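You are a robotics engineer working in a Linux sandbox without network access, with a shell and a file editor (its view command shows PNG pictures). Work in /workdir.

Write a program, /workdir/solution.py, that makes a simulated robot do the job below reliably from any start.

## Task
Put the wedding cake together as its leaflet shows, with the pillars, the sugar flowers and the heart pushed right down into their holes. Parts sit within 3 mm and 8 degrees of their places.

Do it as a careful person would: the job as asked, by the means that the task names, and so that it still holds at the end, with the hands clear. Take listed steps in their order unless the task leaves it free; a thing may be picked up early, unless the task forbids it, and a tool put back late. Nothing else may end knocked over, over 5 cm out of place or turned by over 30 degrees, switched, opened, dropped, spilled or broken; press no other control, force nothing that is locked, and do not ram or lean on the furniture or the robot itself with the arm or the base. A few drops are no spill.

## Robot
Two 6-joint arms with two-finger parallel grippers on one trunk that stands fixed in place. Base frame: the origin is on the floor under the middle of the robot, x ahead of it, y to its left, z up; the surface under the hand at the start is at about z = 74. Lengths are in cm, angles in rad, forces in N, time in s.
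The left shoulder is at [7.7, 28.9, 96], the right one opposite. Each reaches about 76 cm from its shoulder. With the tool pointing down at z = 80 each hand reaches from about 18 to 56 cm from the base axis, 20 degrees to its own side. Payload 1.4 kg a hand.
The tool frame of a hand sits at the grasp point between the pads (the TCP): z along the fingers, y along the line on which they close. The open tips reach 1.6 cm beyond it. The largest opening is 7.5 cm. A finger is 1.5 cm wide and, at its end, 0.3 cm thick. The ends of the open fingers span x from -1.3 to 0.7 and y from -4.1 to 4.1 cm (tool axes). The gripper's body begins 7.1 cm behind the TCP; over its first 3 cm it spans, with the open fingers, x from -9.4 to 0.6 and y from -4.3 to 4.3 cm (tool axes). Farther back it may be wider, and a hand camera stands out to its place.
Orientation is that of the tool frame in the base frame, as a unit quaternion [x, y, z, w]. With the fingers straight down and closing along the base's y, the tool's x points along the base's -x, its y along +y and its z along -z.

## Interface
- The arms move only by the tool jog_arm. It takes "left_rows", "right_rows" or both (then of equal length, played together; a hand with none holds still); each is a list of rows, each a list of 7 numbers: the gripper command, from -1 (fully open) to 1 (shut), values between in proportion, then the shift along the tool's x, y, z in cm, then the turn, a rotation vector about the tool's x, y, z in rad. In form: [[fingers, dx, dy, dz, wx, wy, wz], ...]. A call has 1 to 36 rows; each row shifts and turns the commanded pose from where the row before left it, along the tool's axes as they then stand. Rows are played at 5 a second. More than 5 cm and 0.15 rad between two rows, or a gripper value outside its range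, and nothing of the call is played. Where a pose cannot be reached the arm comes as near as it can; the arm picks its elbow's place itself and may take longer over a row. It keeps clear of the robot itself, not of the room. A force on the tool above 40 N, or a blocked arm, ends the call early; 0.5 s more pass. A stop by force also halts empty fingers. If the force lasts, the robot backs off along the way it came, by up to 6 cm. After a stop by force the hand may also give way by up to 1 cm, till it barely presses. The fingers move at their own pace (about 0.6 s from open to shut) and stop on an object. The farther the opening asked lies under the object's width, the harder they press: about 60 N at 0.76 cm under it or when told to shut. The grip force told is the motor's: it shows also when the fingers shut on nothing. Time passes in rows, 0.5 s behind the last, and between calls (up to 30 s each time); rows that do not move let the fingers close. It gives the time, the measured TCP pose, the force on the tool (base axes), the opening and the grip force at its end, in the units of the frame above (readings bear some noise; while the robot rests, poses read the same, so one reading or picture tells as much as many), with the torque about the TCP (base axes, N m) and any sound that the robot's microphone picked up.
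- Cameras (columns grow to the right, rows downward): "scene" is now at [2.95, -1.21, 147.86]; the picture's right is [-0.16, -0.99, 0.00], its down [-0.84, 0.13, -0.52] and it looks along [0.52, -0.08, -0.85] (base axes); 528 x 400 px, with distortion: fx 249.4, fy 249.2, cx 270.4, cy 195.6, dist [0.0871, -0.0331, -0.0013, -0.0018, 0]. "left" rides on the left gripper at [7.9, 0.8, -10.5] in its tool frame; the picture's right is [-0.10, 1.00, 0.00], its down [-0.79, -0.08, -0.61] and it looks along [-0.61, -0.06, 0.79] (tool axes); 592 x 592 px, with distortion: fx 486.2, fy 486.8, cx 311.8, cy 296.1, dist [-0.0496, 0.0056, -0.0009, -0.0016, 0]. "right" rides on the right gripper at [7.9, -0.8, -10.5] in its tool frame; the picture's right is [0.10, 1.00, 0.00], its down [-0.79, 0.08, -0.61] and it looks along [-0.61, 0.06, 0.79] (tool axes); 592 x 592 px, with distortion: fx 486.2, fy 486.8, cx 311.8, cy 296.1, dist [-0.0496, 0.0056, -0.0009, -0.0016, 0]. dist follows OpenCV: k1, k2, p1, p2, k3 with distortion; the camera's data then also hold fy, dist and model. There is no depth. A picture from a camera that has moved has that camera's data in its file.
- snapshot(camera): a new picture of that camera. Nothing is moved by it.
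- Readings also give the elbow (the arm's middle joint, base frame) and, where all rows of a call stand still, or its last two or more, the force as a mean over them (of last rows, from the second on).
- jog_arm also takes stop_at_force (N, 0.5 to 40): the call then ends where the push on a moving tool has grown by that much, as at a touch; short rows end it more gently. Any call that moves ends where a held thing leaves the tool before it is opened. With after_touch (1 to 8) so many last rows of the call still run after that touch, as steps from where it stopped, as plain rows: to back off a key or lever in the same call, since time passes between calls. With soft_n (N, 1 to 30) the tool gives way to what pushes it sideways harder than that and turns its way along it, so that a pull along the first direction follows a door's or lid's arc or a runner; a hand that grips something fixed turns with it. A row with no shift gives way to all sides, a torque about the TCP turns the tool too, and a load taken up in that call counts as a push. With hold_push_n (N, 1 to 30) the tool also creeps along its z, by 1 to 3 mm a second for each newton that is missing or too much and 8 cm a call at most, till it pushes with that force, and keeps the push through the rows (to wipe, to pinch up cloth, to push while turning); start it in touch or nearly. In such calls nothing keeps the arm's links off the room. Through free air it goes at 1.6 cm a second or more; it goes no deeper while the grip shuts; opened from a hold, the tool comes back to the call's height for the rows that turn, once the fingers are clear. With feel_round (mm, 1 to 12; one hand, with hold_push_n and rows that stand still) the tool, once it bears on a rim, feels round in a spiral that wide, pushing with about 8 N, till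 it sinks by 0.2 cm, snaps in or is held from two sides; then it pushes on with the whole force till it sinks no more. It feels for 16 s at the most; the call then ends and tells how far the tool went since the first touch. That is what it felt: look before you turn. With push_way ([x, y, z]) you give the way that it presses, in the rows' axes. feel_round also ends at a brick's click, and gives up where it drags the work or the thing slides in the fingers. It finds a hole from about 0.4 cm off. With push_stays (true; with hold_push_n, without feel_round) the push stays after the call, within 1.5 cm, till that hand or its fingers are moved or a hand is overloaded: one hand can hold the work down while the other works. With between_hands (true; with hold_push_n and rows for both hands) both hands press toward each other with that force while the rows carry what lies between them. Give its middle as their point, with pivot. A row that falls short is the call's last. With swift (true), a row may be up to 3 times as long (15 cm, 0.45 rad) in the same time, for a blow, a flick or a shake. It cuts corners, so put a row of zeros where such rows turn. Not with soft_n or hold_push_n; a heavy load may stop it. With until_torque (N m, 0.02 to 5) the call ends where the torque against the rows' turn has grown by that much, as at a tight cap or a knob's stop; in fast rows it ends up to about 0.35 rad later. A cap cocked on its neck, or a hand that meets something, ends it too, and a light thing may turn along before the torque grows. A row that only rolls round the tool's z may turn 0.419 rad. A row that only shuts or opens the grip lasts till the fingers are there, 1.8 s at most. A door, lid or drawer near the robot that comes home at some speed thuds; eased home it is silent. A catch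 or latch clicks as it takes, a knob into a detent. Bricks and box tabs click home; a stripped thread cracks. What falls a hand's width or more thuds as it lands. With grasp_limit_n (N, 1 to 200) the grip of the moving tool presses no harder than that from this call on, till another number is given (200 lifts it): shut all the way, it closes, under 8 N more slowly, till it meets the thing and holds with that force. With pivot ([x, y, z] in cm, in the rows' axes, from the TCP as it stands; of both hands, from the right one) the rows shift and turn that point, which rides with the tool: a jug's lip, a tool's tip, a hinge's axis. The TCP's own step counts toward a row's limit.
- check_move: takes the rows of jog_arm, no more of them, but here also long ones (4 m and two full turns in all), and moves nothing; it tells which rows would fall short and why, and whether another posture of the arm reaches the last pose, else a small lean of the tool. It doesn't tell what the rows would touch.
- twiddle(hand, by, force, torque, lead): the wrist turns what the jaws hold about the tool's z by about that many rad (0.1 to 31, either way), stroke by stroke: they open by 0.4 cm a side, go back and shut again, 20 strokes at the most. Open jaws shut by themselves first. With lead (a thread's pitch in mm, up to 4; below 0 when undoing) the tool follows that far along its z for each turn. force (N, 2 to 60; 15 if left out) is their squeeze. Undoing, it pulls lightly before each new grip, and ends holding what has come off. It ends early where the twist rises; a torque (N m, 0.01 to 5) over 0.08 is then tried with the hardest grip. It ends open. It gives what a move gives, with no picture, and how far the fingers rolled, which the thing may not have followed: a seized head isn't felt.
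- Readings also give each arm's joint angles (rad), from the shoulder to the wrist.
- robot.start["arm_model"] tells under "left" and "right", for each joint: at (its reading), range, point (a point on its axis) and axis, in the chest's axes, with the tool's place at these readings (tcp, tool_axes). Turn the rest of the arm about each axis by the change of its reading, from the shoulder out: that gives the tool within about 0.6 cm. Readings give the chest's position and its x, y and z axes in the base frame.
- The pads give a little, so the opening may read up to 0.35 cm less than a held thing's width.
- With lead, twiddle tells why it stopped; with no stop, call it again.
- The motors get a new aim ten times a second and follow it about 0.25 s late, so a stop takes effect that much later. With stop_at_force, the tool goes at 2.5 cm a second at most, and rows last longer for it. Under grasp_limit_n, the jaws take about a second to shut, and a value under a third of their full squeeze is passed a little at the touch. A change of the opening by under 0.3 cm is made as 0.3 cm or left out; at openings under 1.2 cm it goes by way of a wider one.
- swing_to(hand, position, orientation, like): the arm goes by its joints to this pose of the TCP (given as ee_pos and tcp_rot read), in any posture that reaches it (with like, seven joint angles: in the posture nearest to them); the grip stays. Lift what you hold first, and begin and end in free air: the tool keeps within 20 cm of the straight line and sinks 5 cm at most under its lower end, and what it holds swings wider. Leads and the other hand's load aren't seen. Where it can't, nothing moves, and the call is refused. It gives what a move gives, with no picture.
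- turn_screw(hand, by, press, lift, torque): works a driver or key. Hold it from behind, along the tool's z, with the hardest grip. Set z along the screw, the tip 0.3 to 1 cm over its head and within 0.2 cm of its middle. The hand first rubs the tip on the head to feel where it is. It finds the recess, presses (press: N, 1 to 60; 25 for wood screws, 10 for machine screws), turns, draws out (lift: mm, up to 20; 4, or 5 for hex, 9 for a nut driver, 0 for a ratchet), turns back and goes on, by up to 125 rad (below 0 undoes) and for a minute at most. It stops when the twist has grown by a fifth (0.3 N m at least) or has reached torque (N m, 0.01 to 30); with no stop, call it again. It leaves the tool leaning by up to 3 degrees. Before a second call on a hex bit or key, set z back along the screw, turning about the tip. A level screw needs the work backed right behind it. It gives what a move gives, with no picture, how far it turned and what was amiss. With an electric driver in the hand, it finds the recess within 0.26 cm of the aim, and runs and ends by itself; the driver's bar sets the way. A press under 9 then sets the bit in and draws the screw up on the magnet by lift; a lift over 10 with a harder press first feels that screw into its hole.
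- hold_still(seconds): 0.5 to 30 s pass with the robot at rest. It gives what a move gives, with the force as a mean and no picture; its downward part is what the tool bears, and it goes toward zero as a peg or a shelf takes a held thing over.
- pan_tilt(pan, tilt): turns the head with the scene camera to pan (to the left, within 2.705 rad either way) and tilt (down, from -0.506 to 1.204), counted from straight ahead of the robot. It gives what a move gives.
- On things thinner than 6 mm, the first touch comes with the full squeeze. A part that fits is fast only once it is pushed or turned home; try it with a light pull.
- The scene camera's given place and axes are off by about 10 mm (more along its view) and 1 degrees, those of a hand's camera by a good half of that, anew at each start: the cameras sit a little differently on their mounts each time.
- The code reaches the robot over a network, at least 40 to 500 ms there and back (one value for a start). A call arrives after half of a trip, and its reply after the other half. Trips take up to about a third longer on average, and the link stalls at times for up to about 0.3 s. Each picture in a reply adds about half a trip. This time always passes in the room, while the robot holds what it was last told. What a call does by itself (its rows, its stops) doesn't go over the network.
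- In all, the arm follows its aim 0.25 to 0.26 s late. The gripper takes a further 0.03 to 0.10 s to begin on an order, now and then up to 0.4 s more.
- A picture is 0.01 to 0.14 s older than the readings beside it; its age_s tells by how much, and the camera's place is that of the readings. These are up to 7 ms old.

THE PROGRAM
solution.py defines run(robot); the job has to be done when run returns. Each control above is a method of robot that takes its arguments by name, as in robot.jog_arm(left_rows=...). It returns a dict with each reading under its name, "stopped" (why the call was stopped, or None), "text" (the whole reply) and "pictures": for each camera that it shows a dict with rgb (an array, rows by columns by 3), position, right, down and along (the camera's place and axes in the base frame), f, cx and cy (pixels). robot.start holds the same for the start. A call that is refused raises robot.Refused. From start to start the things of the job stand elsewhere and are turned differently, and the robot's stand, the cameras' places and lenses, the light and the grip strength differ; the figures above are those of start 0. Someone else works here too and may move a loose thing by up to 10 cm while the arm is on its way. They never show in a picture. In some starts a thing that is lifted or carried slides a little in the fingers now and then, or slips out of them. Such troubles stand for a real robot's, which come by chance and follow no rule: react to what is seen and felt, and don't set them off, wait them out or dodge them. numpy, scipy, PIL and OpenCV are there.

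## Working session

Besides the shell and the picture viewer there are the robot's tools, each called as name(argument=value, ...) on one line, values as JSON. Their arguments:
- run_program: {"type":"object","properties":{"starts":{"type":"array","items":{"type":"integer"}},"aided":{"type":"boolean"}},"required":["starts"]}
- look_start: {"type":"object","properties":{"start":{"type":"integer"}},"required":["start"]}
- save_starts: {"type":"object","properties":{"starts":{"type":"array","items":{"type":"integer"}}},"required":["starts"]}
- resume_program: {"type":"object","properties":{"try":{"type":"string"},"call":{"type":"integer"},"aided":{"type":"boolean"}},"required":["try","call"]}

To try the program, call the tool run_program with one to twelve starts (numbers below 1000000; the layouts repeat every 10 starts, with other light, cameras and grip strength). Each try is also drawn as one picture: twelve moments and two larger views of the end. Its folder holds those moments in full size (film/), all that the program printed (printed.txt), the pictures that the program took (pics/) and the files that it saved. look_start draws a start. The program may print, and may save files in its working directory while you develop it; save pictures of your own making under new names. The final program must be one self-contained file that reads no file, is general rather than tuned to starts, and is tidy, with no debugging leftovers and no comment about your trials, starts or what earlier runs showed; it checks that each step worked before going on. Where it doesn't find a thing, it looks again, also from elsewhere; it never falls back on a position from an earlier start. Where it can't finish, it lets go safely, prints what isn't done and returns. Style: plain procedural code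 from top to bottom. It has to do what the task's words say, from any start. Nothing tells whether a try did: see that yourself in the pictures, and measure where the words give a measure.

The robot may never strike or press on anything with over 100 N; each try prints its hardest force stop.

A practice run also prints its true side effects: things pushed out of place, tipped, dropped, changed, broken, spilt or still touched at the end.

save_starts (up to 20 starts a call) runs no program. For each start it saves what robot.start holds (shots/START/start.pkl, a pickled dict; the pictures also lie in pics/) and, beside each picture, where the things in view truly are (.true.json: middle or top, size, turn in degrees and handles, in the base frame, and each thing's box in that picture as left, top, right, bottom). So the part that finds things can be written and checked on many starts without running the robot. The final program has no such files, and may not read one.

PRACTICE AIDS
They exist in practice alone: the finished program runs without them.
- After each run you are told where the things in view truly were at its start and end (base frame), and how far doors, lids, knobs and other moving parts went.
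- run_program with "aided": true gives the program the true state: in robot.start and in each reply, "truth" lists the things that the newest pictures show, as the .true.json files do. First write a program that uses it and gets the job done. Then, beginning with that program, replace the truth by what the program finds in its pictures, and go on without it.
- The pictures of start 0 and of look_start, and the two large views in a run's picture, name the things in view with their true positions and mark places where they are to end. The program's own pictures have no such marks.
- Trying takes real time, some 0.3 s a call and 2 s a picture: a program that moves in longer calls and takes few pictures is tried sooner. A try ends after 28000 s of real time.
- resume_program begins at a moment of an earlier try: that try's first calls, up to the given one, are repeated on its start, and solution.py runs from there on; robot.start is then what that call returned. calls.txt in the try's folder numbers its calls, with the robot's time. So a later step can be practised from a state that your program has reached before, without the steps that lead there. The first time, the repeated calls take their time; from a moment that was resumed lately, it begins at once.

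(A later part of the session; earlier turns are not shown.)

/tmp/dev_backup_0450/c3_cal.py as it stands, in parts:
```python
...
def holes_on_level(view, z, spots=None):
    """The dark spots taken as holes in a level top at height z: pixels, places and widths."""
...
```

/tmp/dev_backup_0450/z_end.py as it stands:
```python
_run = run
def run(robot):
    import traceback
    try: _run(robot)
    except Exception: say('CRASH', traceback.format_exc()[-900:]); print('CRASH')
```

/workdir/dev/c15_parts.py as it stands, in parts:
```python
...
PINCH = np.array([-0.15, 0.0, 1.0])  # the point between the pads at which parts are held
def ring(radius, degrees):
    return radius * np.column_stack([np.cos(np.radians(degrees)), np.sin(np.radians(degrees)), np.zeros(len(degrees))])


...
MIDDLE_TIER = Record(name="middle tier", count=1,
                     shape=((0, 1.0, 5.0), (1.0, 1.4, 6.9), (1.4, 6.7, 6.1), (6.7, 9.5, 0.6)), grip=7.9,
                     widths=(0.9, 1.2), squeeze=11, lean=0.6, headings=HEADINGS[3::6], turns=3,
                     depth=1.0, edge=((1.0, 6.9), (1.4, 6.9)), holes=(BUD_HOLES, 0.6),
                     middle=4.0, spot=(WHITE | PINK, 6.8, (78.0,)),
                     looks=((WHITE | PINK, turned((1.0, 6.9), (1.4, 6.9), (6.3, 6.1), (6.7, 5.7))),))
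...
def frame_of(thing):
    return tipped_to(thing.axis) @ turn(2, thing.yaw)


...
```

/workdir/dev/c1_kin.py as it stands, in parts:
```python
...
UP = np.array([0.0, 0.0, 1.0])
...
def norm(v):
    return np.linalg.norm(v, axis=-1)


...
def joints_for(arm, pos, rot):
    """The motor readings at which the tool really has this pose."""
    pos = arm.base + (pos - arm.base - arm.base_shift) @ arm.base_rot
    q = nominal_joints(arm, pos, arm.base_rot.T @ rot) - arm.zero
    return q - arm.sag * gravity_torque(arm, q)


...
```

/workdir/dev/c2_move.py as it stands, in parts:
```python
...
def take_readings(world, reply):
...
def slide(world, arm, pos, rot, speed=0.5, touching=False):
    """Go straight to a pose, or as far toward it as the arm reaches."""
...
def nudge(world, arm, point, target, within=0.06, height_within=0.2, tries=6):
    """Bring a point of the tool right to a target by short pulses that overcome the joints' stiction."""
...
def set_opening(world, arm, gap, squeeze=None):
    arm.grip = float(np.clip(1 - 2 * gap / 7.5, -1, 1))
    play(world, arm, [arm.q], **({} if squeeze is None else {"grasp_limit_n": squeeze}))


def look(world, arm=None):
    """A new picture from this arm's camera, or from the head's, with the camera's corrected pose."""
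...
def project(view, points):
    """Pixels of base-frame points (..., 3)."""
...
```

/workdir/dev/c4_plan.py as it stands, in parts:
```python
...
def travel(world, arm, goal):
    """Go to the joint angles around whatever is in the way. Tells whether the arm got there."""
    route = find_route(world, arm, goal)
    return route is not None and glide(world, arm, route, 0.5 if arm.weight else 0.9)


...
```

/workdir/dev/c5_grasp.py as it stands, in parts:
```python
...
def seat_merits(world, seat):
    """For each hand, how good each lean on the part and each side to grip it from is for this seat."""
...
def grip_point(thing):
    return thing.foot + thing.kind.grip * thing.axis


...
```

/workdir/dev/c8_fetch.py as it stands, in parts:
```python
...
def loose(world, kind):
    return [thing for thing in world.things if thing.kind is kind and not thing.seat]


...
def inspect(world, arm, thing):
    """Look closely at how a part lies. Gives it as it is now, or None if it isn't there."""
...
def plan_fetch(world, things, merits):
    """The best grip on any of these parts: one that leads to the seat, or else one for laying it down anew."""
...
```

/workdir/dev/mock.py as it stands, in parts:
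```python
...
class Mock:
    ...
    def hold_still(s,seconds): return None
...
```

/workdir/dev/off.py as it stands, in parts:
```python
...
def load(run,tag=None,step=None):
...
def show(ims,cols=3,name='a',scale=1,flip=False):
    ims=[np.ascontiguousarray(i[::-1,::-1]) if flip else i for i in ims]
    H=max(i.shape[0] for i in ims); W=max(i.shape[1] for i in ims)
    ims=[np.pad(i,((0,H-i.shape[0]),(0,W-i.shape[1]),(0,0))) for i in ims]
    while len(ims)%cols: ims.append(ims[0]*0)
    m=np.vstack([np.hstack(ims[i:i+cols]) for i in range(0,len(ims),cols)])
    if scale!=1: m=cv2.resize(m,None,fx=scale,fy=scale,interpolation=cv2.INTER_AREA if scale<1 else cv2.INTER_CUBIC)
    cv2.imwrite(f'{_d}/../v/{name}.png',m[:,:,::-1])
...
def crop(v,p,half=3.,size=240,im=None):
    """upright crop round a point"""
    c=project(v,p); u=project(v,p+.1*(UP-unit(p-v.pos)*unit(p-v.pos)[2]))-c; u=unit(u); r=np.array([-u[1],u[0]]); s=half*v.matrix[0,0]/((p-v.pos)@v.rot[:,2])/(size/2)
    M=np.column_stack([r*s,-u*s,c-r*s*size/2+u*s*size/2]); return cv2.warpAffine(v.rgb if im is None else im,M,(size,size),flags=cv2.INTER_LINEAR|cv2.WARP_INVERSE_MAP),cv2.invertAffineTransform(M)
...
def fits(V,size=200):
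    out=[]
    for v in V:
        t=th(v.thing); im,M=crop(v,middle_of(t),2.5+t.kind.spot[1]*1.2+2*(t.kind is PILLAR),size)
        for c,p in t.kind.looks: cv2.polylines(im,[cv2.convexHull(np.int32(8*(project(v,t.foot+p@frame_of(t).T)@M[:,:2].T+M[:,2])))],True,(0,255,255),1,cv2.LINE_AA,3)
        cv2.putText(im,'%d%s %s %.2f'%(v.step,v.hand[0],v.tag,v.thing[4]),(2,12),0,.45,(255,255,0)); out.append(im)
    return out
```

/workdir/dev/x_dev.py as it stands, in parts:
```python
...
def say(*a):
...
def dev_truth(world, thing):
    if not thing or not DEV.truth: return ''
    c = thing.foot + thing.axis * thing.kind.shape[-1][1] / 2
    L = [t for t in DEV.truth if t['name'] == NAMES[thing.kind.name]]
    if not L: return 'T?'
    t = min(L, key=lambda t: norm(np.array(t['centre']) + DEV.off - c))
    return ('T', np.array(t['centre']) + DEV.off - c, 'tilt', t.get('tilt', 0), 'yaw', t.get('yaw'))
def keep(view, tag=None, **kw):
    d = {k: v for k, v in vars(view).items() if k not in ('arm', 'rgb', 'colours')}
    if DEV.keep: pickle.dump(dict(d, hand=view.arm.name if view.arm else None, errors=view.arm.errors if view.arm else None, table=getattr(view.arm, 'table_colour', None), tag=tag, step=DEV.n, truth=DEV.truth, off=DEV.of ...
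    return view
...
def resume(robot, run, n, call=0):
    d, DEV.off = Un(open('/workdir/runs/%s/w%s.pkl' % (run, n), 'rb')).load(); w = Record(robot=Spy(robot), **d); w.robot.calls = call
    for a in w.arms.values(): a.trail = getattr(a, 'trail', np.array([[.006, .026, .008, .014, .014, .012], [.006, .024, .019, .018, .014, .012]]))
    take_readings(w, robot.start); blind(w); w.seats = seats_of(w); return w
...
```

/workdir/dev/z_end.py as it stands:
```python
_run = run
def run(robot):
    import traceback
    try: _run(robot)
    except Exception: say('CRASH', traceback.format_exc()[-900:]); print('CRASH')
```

View /workdir/v/a.png

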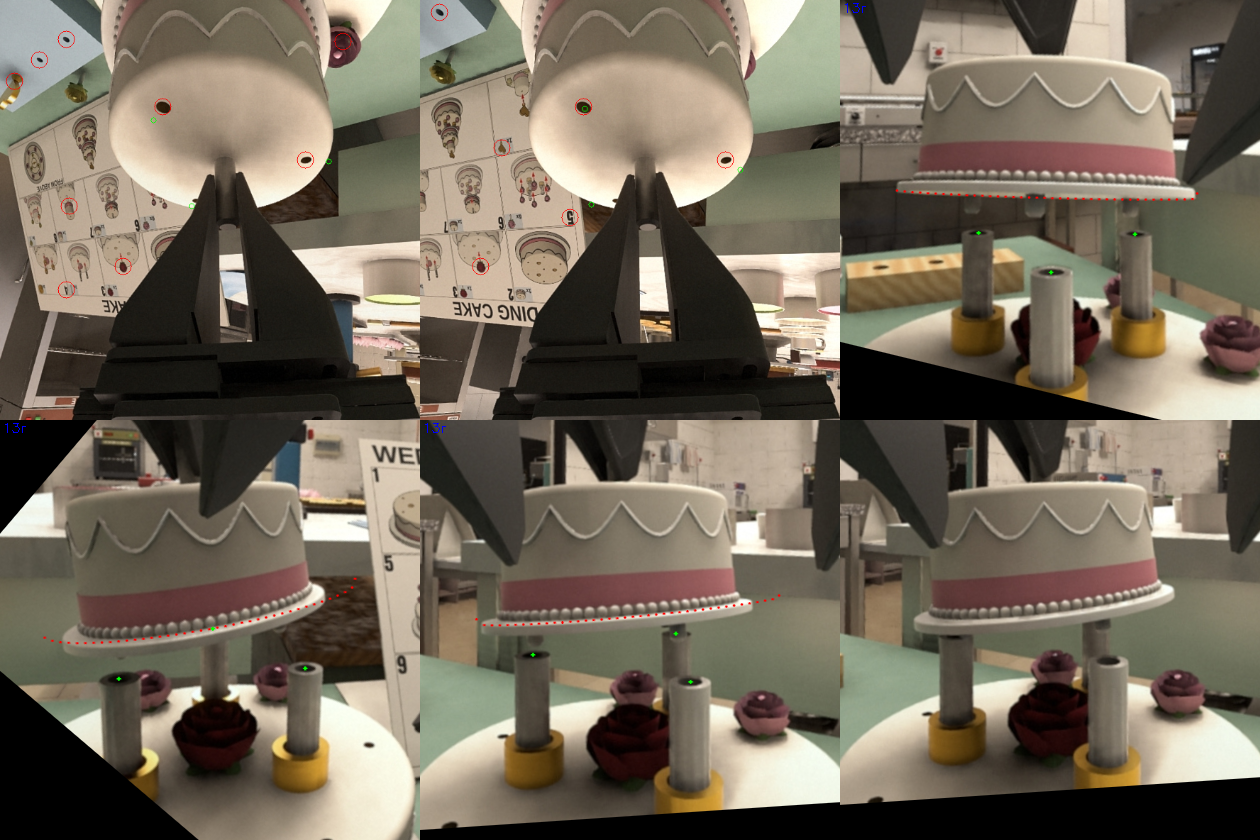

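```bash
cd /workdir; dev/o <<'E'
V=load('039_start32','sight'); ims=[]
for v in (V[0],V[2],V[6]):
    t=th(v.guess); im=v.rgb.copy(); F=frame_of(t)
    for h,r,c in ((1.0,6.9,(255,0,0)),(6.7,5.5,(0,0,255))):
        for p in project(v,t.foot+(ring(r,np.arange(0,360,10))+h*UP)@F.T): cv2.circle(im,tuple(np.int32(8*p)),8,c,-1,cv2.LINE_AA,3)
    for p in project(v,t.foot+ring(4.6,[0,120,240])@F.T): cv2.circle(im,tuple(np.int32(8*p)),10,(255,255,0),-1,cv2.LINE_AA,3)
    ims.append(im[:440,60:560]); print(v.pos,t.foot,v.dist)
show(ims,3,scale=.9)
E
```

```text
[ 32.98 -27.16  93.44] [44.59 -4.75 89.05] [-0.05  0.01 -0.   -0.    0.  ]
[20.8  -4.35 96.15] [44.34 -4.61 88.92] [-0.05  0.01 -0.   -0.    0.  ]
[ 23.97 -17.29  94.39] [44.91 -4.63 88.56] [-0.05  0.01 -0.   -0.    0.  ]
```

View /workdir/v/a.png

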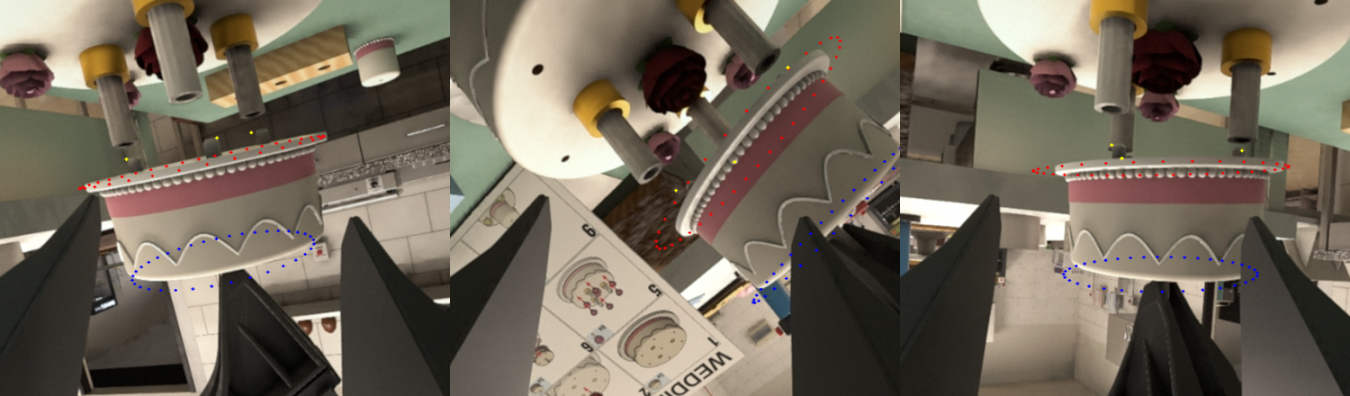

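```bash
cd /workdir; dev/o <<'E'
V=load('039_start32','inspect last'); print([t for t in V[0].truth if 'middle' in t['name']])
show(fits(V[:4],330)+[crop(v,np.array([44.8,-4.8,90]),11,330)[0] for v in np.array(load('039_start32','sight'))[[0,4,7,8]]],4)
E
```

```text
[{'name': 'middle cake tier', 'centre': [54.3, 17.5, 78.7], 'size': [13.8, 13.8, 9.5], 'yaw': -75.0, 'tilt': 0, 'foot_top_z': [74.0, 83.5]}]
```

View /workdir/v/a.png

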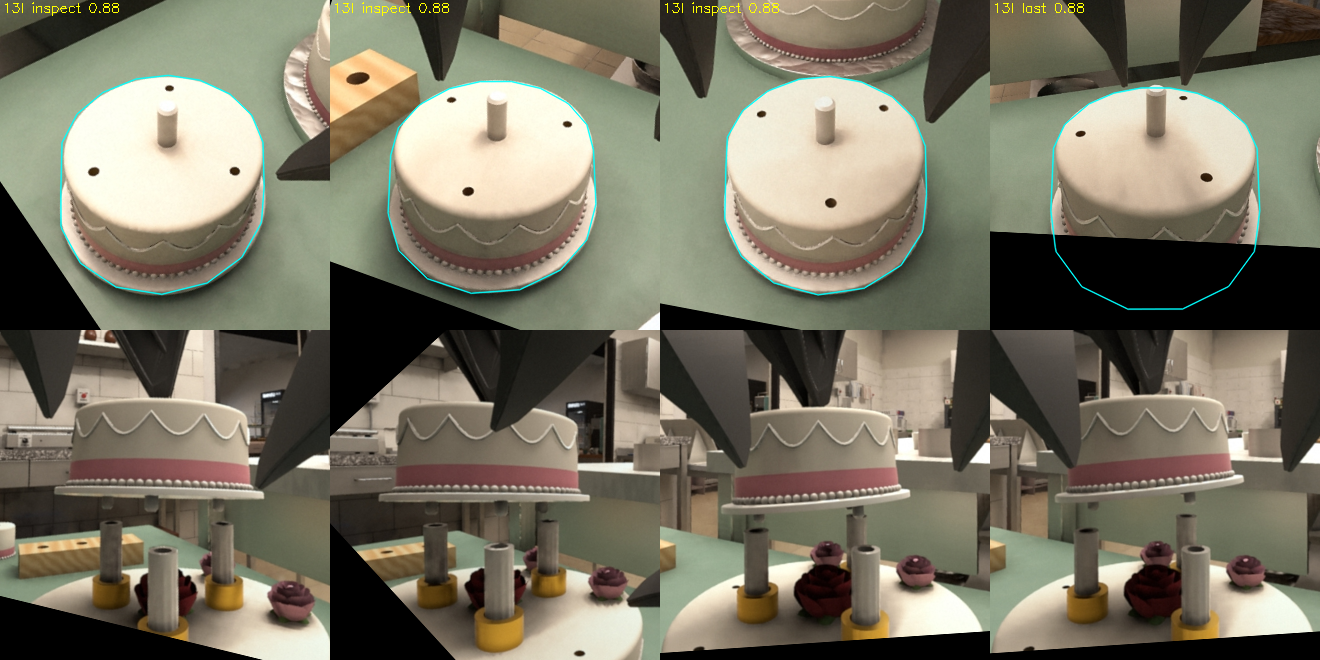

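```bash
cd /workdir; for r in runs/01[2-9]_start3 runs/02[0-6]_start3; do echo "$r: $(grep -c . $r/log.txt) $(grep -m1 -o 'pick [a-z ]*' $r/log.txt) | $(sed -n '/^def run(robot)/,$p' $r/solution.py | grep -o 'for [a-z, ]* in ([0-9., ]*)' | head -2 | tr '\n' ' ') $(sed -n '/^def run(robot)/,$p' $r/solution.py | grep -o 'set_opening([^)]*)' | head -2| tr '\n' ' ')"; done; grep -h "gf" runs/01[4-9]_start3/log.txt | grep -i "limit\|squeeze\|lifted" | cut -c1-170 | head -30
```

```text
runs/012_start3: 7  | for lean in (1.0, 1.45)  set_opening(w, L, 4) set_opening(w, L, 0, 200, 5) 
runs/013_start3: 42  |  set_opening(w, L, 2) set_opening(w, L, 0, f, 1) 
runs/014_start3: 4  | for dz in (.5, 1.5, 2.5, 3.5, 4.5, 5.5)  set_opening(w, L, 3.5) set_opening(w, L, 0, 200, 2) 
runs/015_start3: 7  | for dz in (.5, 1.5, 2.5, 3.5, 4.5, 5.5)  set_opening(w, L, 3.5) set_opening(w, L, 0, 200, 2) 
runs/016_start3: 150  |  
runs/017_start3: 85 pick pillar score  | for dz in (.5, 1.5, 2.5, 3.5, 4.5, 5.5)  set_opening(w, L, 3) 
runs/018_start3: 14 pick middle tier score  | for dz in (.3, .8, 1.3, 1.8)  set_opening(w, L, 3) 
runs/019_start3: 18 pick middle tier score  | for dz in (.3, .8, 1.3, 1.8)  set_opening(w, L, 3) 
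runs/020_start3: 18 pick middle tier score  | for lim in (7, 4, 2)  set_opening(w, L, 3) 
runs/021_start3: 3  |  
runs/022_start3: 31  |  set_opening(w, L, 0, 11) set_opening(w, L, 3) 
runs/023_start3: 61  |  set_opening(w, L, 0, 11) set_opening(w, L, 1.7) 
runs/024_start3: 76  |  set_opening(w, L, 0, 11) set_opening(w, L, 4.5) 
runs/025_start3: 30 pick rose score  | for h in (1.5, .8, .3)  
runs/026_start3: 104 pick rose score  | for off in (0, .1, .15, .2, .25, 0)  
lifted t 93.200 tcp [ 37.25  36.94 100.85] obj [37.  37.  96.1] tilt 1 yaw -96.000 in tool [2.25 0.04 4.19] gap 1.480 gf 51.700 F [-0.4  0.5 -1.6] [] None
lifted t 93.400 tcp [ 37.01  36.97 100.72] obj [36.9 36.9 95.9] tilt 2 yaw -97.000 in tool [ 2.81 -0.03  3.92] gap 1.480 gf 51.900 F [-0.2 -0.5 -3.4] [] None
lifted t 86.600 tcp [36.77 36.85 90.06] obj [36.9 36.9 85.6] tilt 0 yaw -96.000 in tool [2.37 0.05 3.77] gap 1.500 gf 35.400 F [ 0.4  0.4 -1.5]
lifted t 121.200 tcp [42.72 36.23 89.98] obj [43.  36.2 85.6] tilt 0 yaw -96.000 in tool [ 2.22 -0.09  3.78] gap 1.500 gf 36.400 F [ 0.4 -0.3  0. ]
lifted t 159.700 tcp [48.71 35.47 89.62] obj [49.  35.5 85.1] tilt 1 yaw -97.000 in tool [ 2.25 -0.01  3.93] gap 1.500 gf 35.500 F [ 1.5  1.1 -1.4]
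lifted t 202.400 tcp [43.   23.33 84.97] obj [43.  23.3 80. ] tilt 1 yaw -62.000 in tool [ 2.31 -0.    4.4 ] gap 1.020 gf 4.300 F [-0.6 -0.8 -6.2]
lifted t 201.200 tcp [43.03 23.31 84.99] obj [43.  23.3 81.1] tilt 2 yaw -69.000 in tool [ 1.84 -0.01  3.42] gap 0.970 gf 7.400 F [ 0.2 -0.2 -5. ]
```

```bash
cd /workdir; cut -c1-170 runs/018_start3/log.txt | head -9; sed -n '/^def run(robot)/,/^_run/p' runs/018_start3/solution.py | grep -o "dev_pick([^)]*)"; sed -n '/^def run(robot)/,/^_run/p' runs/019_start3/solution.py | grep -o "dev_pick([^)]*)"; grep -n "middle tier" runs/018_start3/solution.py runs/019_start3/solution.py | cut -c1-260 | head -4; cat runs/024_start3/printed.txt | tail -3; ls runs/024_start3/pics | tail -12; grep -i "top" runs/028_start3/log.txt | cut -c1-170 | head -8
```

```text
True
pick middle tier score 1.689 heading -0.300
  arrive [-0.37  0.08 -0.35]
  arrive [-0.39  0.07 -0.08]
  nudged [-0.05 -0.08 -0.05]
  lifted [-0.38  0.13  2.35] 1.020
lifted t 202.400 tcp [43.   23.33 84.97] obj [43.  23.3 80. ] tilt 1 yaw -62.000 in tool [ 2.31 -0.    4.4 ] gap 1.020 gf 4.300 F [-0.6 -0.8 -6.2]
[{'name': 'middle cake tier', 'centre': [43.0, 23.3, 80.0], 'size': [13.8, 13.8, 9.5], 'yaw': -62.0, 'tilt': 1, 'foot_top_z': [75.2, 84.8]}]
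!! 205.600 stopped in row 4 (left hand): the held thing left the tool; the commanded pose is now the measured one ['stopped in row 4 (left hand): the held thing left the 
dev_pick(w, L, thing, .5, 3, np.array([-.3])
dev_pick(w, L, thing, .5, 3, np.array([-.3])
runs/018_start3/solution.py:175:MIDDLE_TIER = part_kind("middle tier", 1, ((0, 1.0, 5.0), (1.0, 1.4, 6.9), (1.4, 6.7, 6.1), (6.7, 9.5, 0.6)),
runs/019_start3/solution.py:175:MIDDLE_TIER = part_kind("middle tier", 1, ((0, 1.0, 5.0), (1.0, 1.4, 6.9), (1.4, 6.7, 6.1), (6.7, 9.5, 0.6)),
319_left.json
319_left.png
320_right.json
320_right.png
323_right.json
323_right.png
326_right.json
326_right.png
329_right.json
329_right.png
332_right.json
332_right.png
pick top tier score 2.075 heading 5.411
PECK top cake tier aim [-0.01  0.  ] 0.010 tip [ 0.1 -0.1 -0.1] tilt 2 gap 4.720 3.600 out
PECK top cake tier aim [-0.38  0.25] 0.450 tip [-0.1  0.3 -0.1] tilt 0 gap 4.720 4.000 out
PECK top cake tier aim [0.03 0.08] 0.090 tip [ 0.   0.1 -0.1] tilt 2 gap 4.720 3.400 out
PECK top cake tier aim [-0.09  0.19] 0.210 tip [ 0.3 -0.1 -0.1] tilt 1 gap 4.720 4.200 out
PECK top cake tier aim [-0.08 -0.15] 0.170 tip [ 0.1 -0.1 -0.1] tilt 2 gap 4.720 3.700 out
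PECK top cake tier aim [ 0.23 -0.04] 0.230 tip [ 0.1  0.  -0.1] tilt 1 gap 4.720 3.400 out
PECK top cake tier aim [0.01 0.07] 0.070 tip [ 0.1  0.  -0.1] tilt 1 gap 4.720 3.600 out
```

```bash
cd /workdir; sed -n 176p runs/018_start3/solution.py; sed -n 176p runs/019_start3/solution.py; dev/o <<'E'
P=['runs/024_start3/pics/%s.png'%n for n in ('319_left','320_right','332_right')]
ims=[cv2.imread(p)[:,:,::-1] for p in P]+[cv2.resize(cv2.imread('runs/024_start3/film.png')[600:,700:1220,::-1],None,fx=1.2,fy=1.2)]
show([cv2.resize(i,(330,330)) for i in ims],4)
E
```

```text
                        8.0, 1.2, 1.0, 7, (0.1, 0.5, 0.95), 3)
                        8.0, 1.2, 1.0, 11, (0.1, 0.5, 0.95), 3)
```

View /workdir/v/a.png

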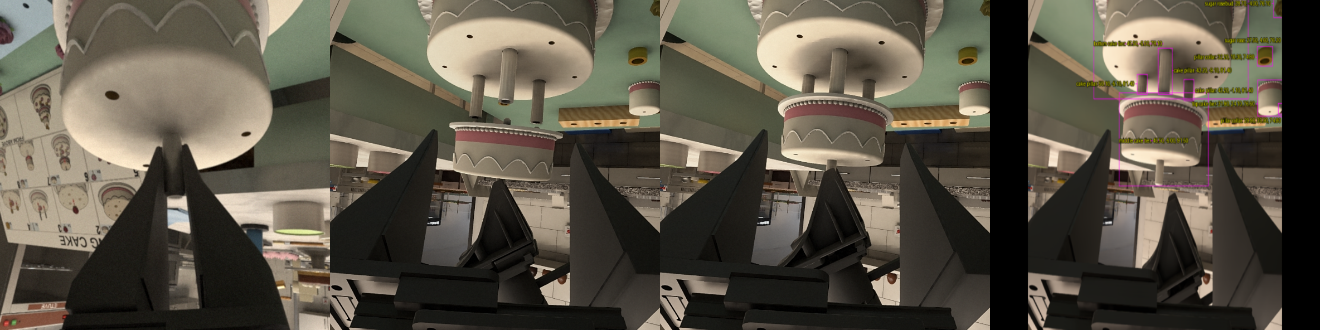

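```bash
cd /workdir; cat > dev/e33.py <<'E'
def run(robot):
    w = resume(robot, '038_start32', 9, 623); seat = w.seats[13]; arm = w.arms['left']
    thing = inspect(w, arm, loose(w, MIDDLE_TIER)[0]); plan = plan_fetch(w, [thing], seat_merits(w, seat)); rot = plan.rot
    arm.grip = 1 - 2.6 / 3.75; travel(w, arm, joints_for(arm, grip_point(thing) - rot @ PINCH - 4.5 * rot[:, 2], rot))
    slide(w, arm, grip_point(thing) - rot @ PINCH, rot, .25); nudge(w, arm, PINCH, grip_point(thing), .1, .15, 3)
    def see(tag):
        v = keep(look(w, arm), 'dent'); _, P, W = holes_on_level(v, 80.7); P = P[(norm(P[:, :2] - thing.foot[:2]) < 5.5) & (np.abs(np.log(W / .6)) < .6)]
        say(tag, 'gap', arm.gap, 'gf', w.reply['left_grip_force'], [(P[i] - thing.foot)[:2] for i in range(len(P))], [float(norm(a - b)) for a, b in combinations(P, 2)], dev_truth(w, thing))
    see('start')
    for f in (5, 7, 8, 9, 10, 11, 14):
        set_opening(w, arm, 0, f); take_readings(w, w.robot.hold_still(seconds=1.5)); see('shut %d' % f)
        set_opening(w, arm, 2.2); take_readings(w, w.robot.hold_still(seconds=2.)); see('  open')
    slide(w, arm, arm.pos - 5 * rot[:, 2], rot, .3)
E
./mk dev/e33.py
```

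```text
(no output)
```

resume_program(try="038_start32", call=623, aided=true)

```text
start 32: the program ran to its end; ended at 1231 s after 56 calls; force stops 0; side effects: cake mid broken; picture: runs/040_start32/film.png
truly, at the start (base frame, cm): bottom cake tier middle [45.5, -5.0, 78.1], turned -90.0 degrees; middle cake tier middle [54.3, 17.5, 78.7], turned -75.0 degrees; top cake tier middle [39.0, 44.4, 76.6], turned -39.0 degrees; cake pillar middle [44.7, 33.6, 80.7], turned -94.0 degrees; pillar collar middle [28.5, 3.5, 74.8], turned -63.0 degrees; cake pillar middle [50.7, 33.1, 80.7], turned -94.0 degrees; pillar collar middle [27.7, -13.3, 74.8], turned -153.0 degrees; cake pillar middle [56.7, 32.7, 80.7], turned -94.0 degrees; pillar collar middle [37.6, 23.7, 74.8], turned -106.0 degrees; sugar rose middle [28.5, -42.4, 76.2], turned -42.0 degrees; sugar rose middle [51.3, -49.3, 76.2], turned 26.0 degrees; sugar rose middle [29.4, -50.6, 76.1], turned -25.0 degrees; sugar rose middle [26.7, -19.2, 76.2], turned -113.0 degrees; sugar rose middle [43.6, -55.1, 75.3], turned -152.0 degrees; sugar rose middle [43.8, -49.7, 76.2], turned 21.0 degrees; sugar rosebud middle [27.0, -37.7, 76.0], turned 91.0 degrees
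truly, at the end (base frame, cm): bottom cake tier middle [45.5, -5.0, 78.1], turned -90.0 degrees; middle cake tier middle [54.2, 17.3, 78.7], turned -78.0 degrees; sugar rose middle [29.4, -50.6, 76.1], turned -25.0 degrees; sugar rose middle [43.6, -55.1, 75.3], turned -152.0 degrees; heart topper middle [44.5, -35.1, 78.4], turned -90.0 degrees; flower holder middle [39.0, -32.5, 75.6], turned -90.0 degrees; leaflet middle [63.1, -39.5, 87.3], turned -90.0 degrees
```

```bash
cd /workdir; W=180 dev/lg
```

```text
  inspect left (middle tier [53.57 17.86 73.97] [.00 .00 1.00] 0.00 0.88) was [53.51 17.74 77.97] (T [.02 -.18 -.02] tilt 0 yaw -75.00)
  yaw 14.69
start gap 2.61 gf 0.10 ([-4.50 -.90] [1.17 4.63]) (7.93) (T [.02 -.18 -.02] tilt 0 yaw -75.00)
shut 5 gap 1.04 gf 17.60 ([-4.31 -.68] [.84 3.74]) (6.79) (T [.02 -.28 .08] tilt 1 yaw -76.00)
  open gap 2.20 gf 0.00 ([-4.58 -1.14] [1.12 4.36]) (7.92) (T [.02 -.38 -.02] tilt 0 yaw -76.00)
shut 7 gap 1.07 gf 2.40 ([-4.37 -.80] [.94 4.09]) (7.22) (T [.02 -.28 .08] tilt 1 yaw -76.00)
  open gap 2.17 gf 0.00 ([-4.62 -1.07] [1.06 4.42]) (7.90) (T [.02 -.28 -.02] tilt 0 yaw -76.00)
shut 8 gap 0.93 gf 20.50 ([-4.36 -.50] [.76 3.52]) (6.51) (T [.02 -.28 .08] tilt 1 yaw -76.00)
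  open gap 2.17 gf 0.00 ([-4.63 -.97] [1.03 4.27]) (7.72) (T [.02 -.38 -.02] tilt 0 yaw -76.00)
shut 9 gap 0.87 gf 20.50 ([-4.48 -.21] [.80 3.39]) (6.39) (T [.02 -.18 .08] tilt 1 yaw -77.00)
  open gap 2.23 gf 0.00 ([-4.69 -.66] [1.03 4.18]) (7.49) (T [-.08 -.28 -.02] tilt 0 yaw -78.00)
shut 10 gap 0.87 gf 9.40 ([-4.58 -.23] [.86 3.46]) (6.57) (T [-.08 -.18 .08] tilt 1 yaw -78.00)
  open gap 2.17 gf 0.00 ([-4.72 -.63] [1.03 4.17]) (7.49) (T [-.08 -.28 -.02] tilt 0 yaw -78.00)
shut 11 gap 0.87 gf 10.70 ([-4.58 -.23] [.87 3.43]) (6.56) (T [-.08 -.18 .08] tilt 1 yaw -78.00)
  open gap 2.17 gf 0.00 ([-4.75 -.66] [1.03 4.14]) (7.50) (T [-.08 -.28 -.02] tilt 0 yaw -78.00)
shut 14 gap 0.84 gf 14.40 ([-4.61 -.30] [.81 3.27]) (6.49) (T [-.08 -.28 .08] tilt 1 yaw -78.00)
  open gap 2.15 gf 0.10 ([-4.78 -.77] [1.00 4.03]) (7.51) (T [-.08 -.38 -.02] tilt 0 yaw -78.00)
```

```bash
cd /workdir; grep -h "lifted.*gf" runs/02[234]_start3/log.txt | grep -o "gap.*gf [0-9.]*" | tr '\n' ';'; python3 - <<'E'
s=open('/workdir/dev/e33.py').read()
i=s.index("    for f in (5"); j=s.index("    slide(w, arm, arm.pos - 5")
s=s[:i]+'''    for g in (1.15, 1.1, 1.05, 1.0, 1.0, .95, .95, .9, .9, .85):
        set_opening(w, arm, 1.7, 200); set_opening(w, arm, g); see('shut %.2f' % g); take_readings(w, w.robot.hold_still(seconds=1.5)); say('    later', arm.gap, w.reply['left_grip_force'])
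        if g < .97: set_opening(w, arm, 1.7); take_readings(w, w.robot.hold_still(seconds=1.)); see('  open')
    set_opening(w, arm, 3)
'''+s[j:]
open('/workdir/dev/e33.py','w').write(s)
E
./mk dev/e33.py
```

```text
gap 0.970 gf 7.800;gap 0.970 gf 8.900;gap 1.000 gf 7.800;gap 0.970 gf 8.600;gap 1.000 gf 7.500;gap 0.970 gf 7.700;gap 1.000 gf 6.900;gap 0.970 gf 7.000;gap 0.950 gf 9.500;gap 0.970 gf 7.500;gap 0.970 gf 8.400;gap 1.000 gf 7.000;gap 1.000 gf 7.300;gap 1.000 gf 6.600;gap 0.950 gf 8.700;
```

resume_program(try="038_start32", call=623, aided=true)

```text
start 32: the program ran to its end; ended at 1239 s after 70 calls; force stops 0; side effects: cake mid broken; picture: runs/041_start32/film.png
truly, at the start (base frame, cm): bottom cake tier middle [45.5, -5.0, 78.1], turned -90.0 degrees; middle cake tier middle [54.3, 17.5, 78.7], turned -75.0 degrees; top cake tier middle [39.0, 44.4, 76.6], turned -39.0 degrees; cake pillar middle [44.7, 33.6, 80.7], turned -94.0 degrees; pillar collar middle [28.5, 3.5, 74.8], turned -63.0 degrees; cake pillar middle [50.7, 33.1, 80.7], turned -94.0 degrees; pillar collar middle [27.7, -13.3, 74.8], turned -153.0 degrees; cake pillar middle [56.7, 32.7, 80.7], turned -94.0 degrees; pillar collar middle [37.6, 23.7, 74.8], turned -106.0 degrees; sugar rose middle [28.5, -42.4, 76.2], turned -42.0 degrees; sugar rose middle [51.3, -49.3, 76.2], turned 26.0 degrees; sugar rose middle [29.4, -50.6, 76.1], turned -25.0 degrees; sugar rose middle [26.7, -19.2, 76.2], turned -113.0 degrees; sugar rose middle [43.6, -55.1, 75.3], turned -152.0 degrees; sugar rose middle [43.8, -49.7, 76.2], turned 21.0 degrees; sugar rosebud middle [27.0, -37.7, 76.0], turned 91.0 degrees
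truly, at the end (base frame, cm): bottom cake tier middle [45.5, -5.0, 78.1], turned -90.0 degrees; middle cake tier middle [54.2, 17.4, 78.7], turned -77.0 degrees; sugar rose middle [29.4, -50.6, 76.1], turned -25.0 degrees; sugar rose middle [43.6, -55.1, 75.3], turned -152.0 degrees; heart topper middle [44.5, -35.1, 78.4], turned -90.0 degrees; flower holder middle [39.0, -32.5, 75.6], turned -90.0 degrees; leaflet middle [63.1, -39.5, 87.3], turned -90.0 degrees
```

```bash
cd /workdir; W=180 dev/lg | sed 's/(\[.*\]) (\([0-9]\)/(\1/' | cut -c1-70
```

```text
  inspect left (middle tier [53.58 17.86 73.97] [.00 .00 1.00] 0.00 0.
  yaw 14.68
start gap 2.61 gf 0.10 (7.96) (T [.01 -.18 -.02] tilt 0 yaw -75.00)
shut 1.15 gap 1.19 gf 3.80 (7.71) (T [.01 -.28 .08] tilt 0 yaw -75.00)
    later 1.13 2.00
!! jog_arm 1172.70 stopped in row 1 (left hand): the held thing left t
shut 1.10 gap 1.10 gf 0.10 (7.23) (T [.01 -.18 -.02] tilt 0 yaw -77.00
    later 1.10 0.10
shut 1.05 gap 1.04 gf 2.50 (7.17) (T [.01 -.18 -.02] tilt 0 yaw -77.00
    later 1.01 1.00
shut 1.00 gap 0.99 gf 2.20 (6.99) (T [.01 -.18 .08] tilt 0 yaw -77.00)
    later 0.99 1.80
shut 1.00 gap 1.04 gf 3.00 (7.11) (T [.01 -.18 .08] tilt 0 yaw -77.00)
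    later 0.99 1.30
!! jog_arm 1195.70 stopped in row 1 (left hand): the held thing left t
shut 0.95 gap 0.99 gf 1.00 (7.01) (T [-.09 -.28 -.02] tilt 0 yaw -77.0
    later 0.99 1.00
  open gap 1.68 gf 0.00 (7.12) (T [-.09 -.28 -.02] tilt 0 yaw -77.00)
shut 0.95 gap 1.25 gf 0.00 (6.71) (T [-.09 -.28 -.02] tilt 0 yaw -77.0
    later 0.93 2.00
  open gap 1.74 gf 0.10 (7.02) (T [-.09 -.28 -.02] tilt 0 yaw -77.00)
shut 0.90 gap 0.96 gf 5.90 (6.86) (T [-.09 -.28 .08] tilt 0 yaw -77.00
    later 0.90 2.60
  open gap 1.71 gf 0.00 (7.02) (T [-.09 -.28 -.02] tilt 0 yaw -77.00)
shut 0.90 gap 0.96 gf 7.30 (6.77) (T [-.09 -.28 .08] tilt 0 yaw -77.00
    later 0.87 3.70
  open gap 1.68 gf 0.10 (7.02) (T [-.09 -.28 -.02] tilt 0 yaw -77.00)
shut 0.85 gap 0.93 gf 9.60 (6.69) (T [-.09 -.28 .08] tilt 1 yaw -77.00
    later 0.84 4.60
  open gap 1.74 gf 0.10 (7.02) (T [-.09 -.28 -.02] tilt 0 yaw -77.00)
```

```bash
cd /workdir && ls && ls dev && wc -l dev/c*.py dev/x_dev.py dev/z_end.py && cat mk
```

```text
__pycache__
dev
mk
mont.py
pics
runs
shots
solution.py
start0
v
c15_parts.py
c1_kin.py
c2_move.py
c3_cal.py
c4_plan.py
c55_see.py
c5_grasp.py
c6_start.py
c7_aim.py
c85_seat.py
c8_fetch.py
c9_run.py
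e30.py
e31.py
e32.py
e33.py
ed.py
layouts.pkl
lg
mock.py
o
off.py
old
x_dev.py
z_end.py
   92 dev/c15_parts.py
  157 dev/c1_kin.py
  189 dev/c2_move.py
  121 dev/c3_cal.py
  171 dev/c4_plan.py
  255 dev/c55_see.py
   76 dev/c5_grasp.py
  107 dev/c6_start.py
   96 dev/c7_aim.py
  277 dev/c85_seat.py
  194 dev/c8_fetch.py
   36 dev/c9_run.py
   63 dev/x_dev.py
    5 dev/z_end.py
 1839 total
#!/bin/bash
cd /workdir; cat dev/c1_kin.py dev/c15_parts.py $(python3 -c "import glob;print(*sorted(glob.glob('dev/c[2-9]*_*.py'),key=lambda f:f.replace('_','!')))") dev/x_dev.py "$@" dev/z_end.py > /workdir/solution.py; python3 -m py_compile solution.py; rm -f v/a.png
```

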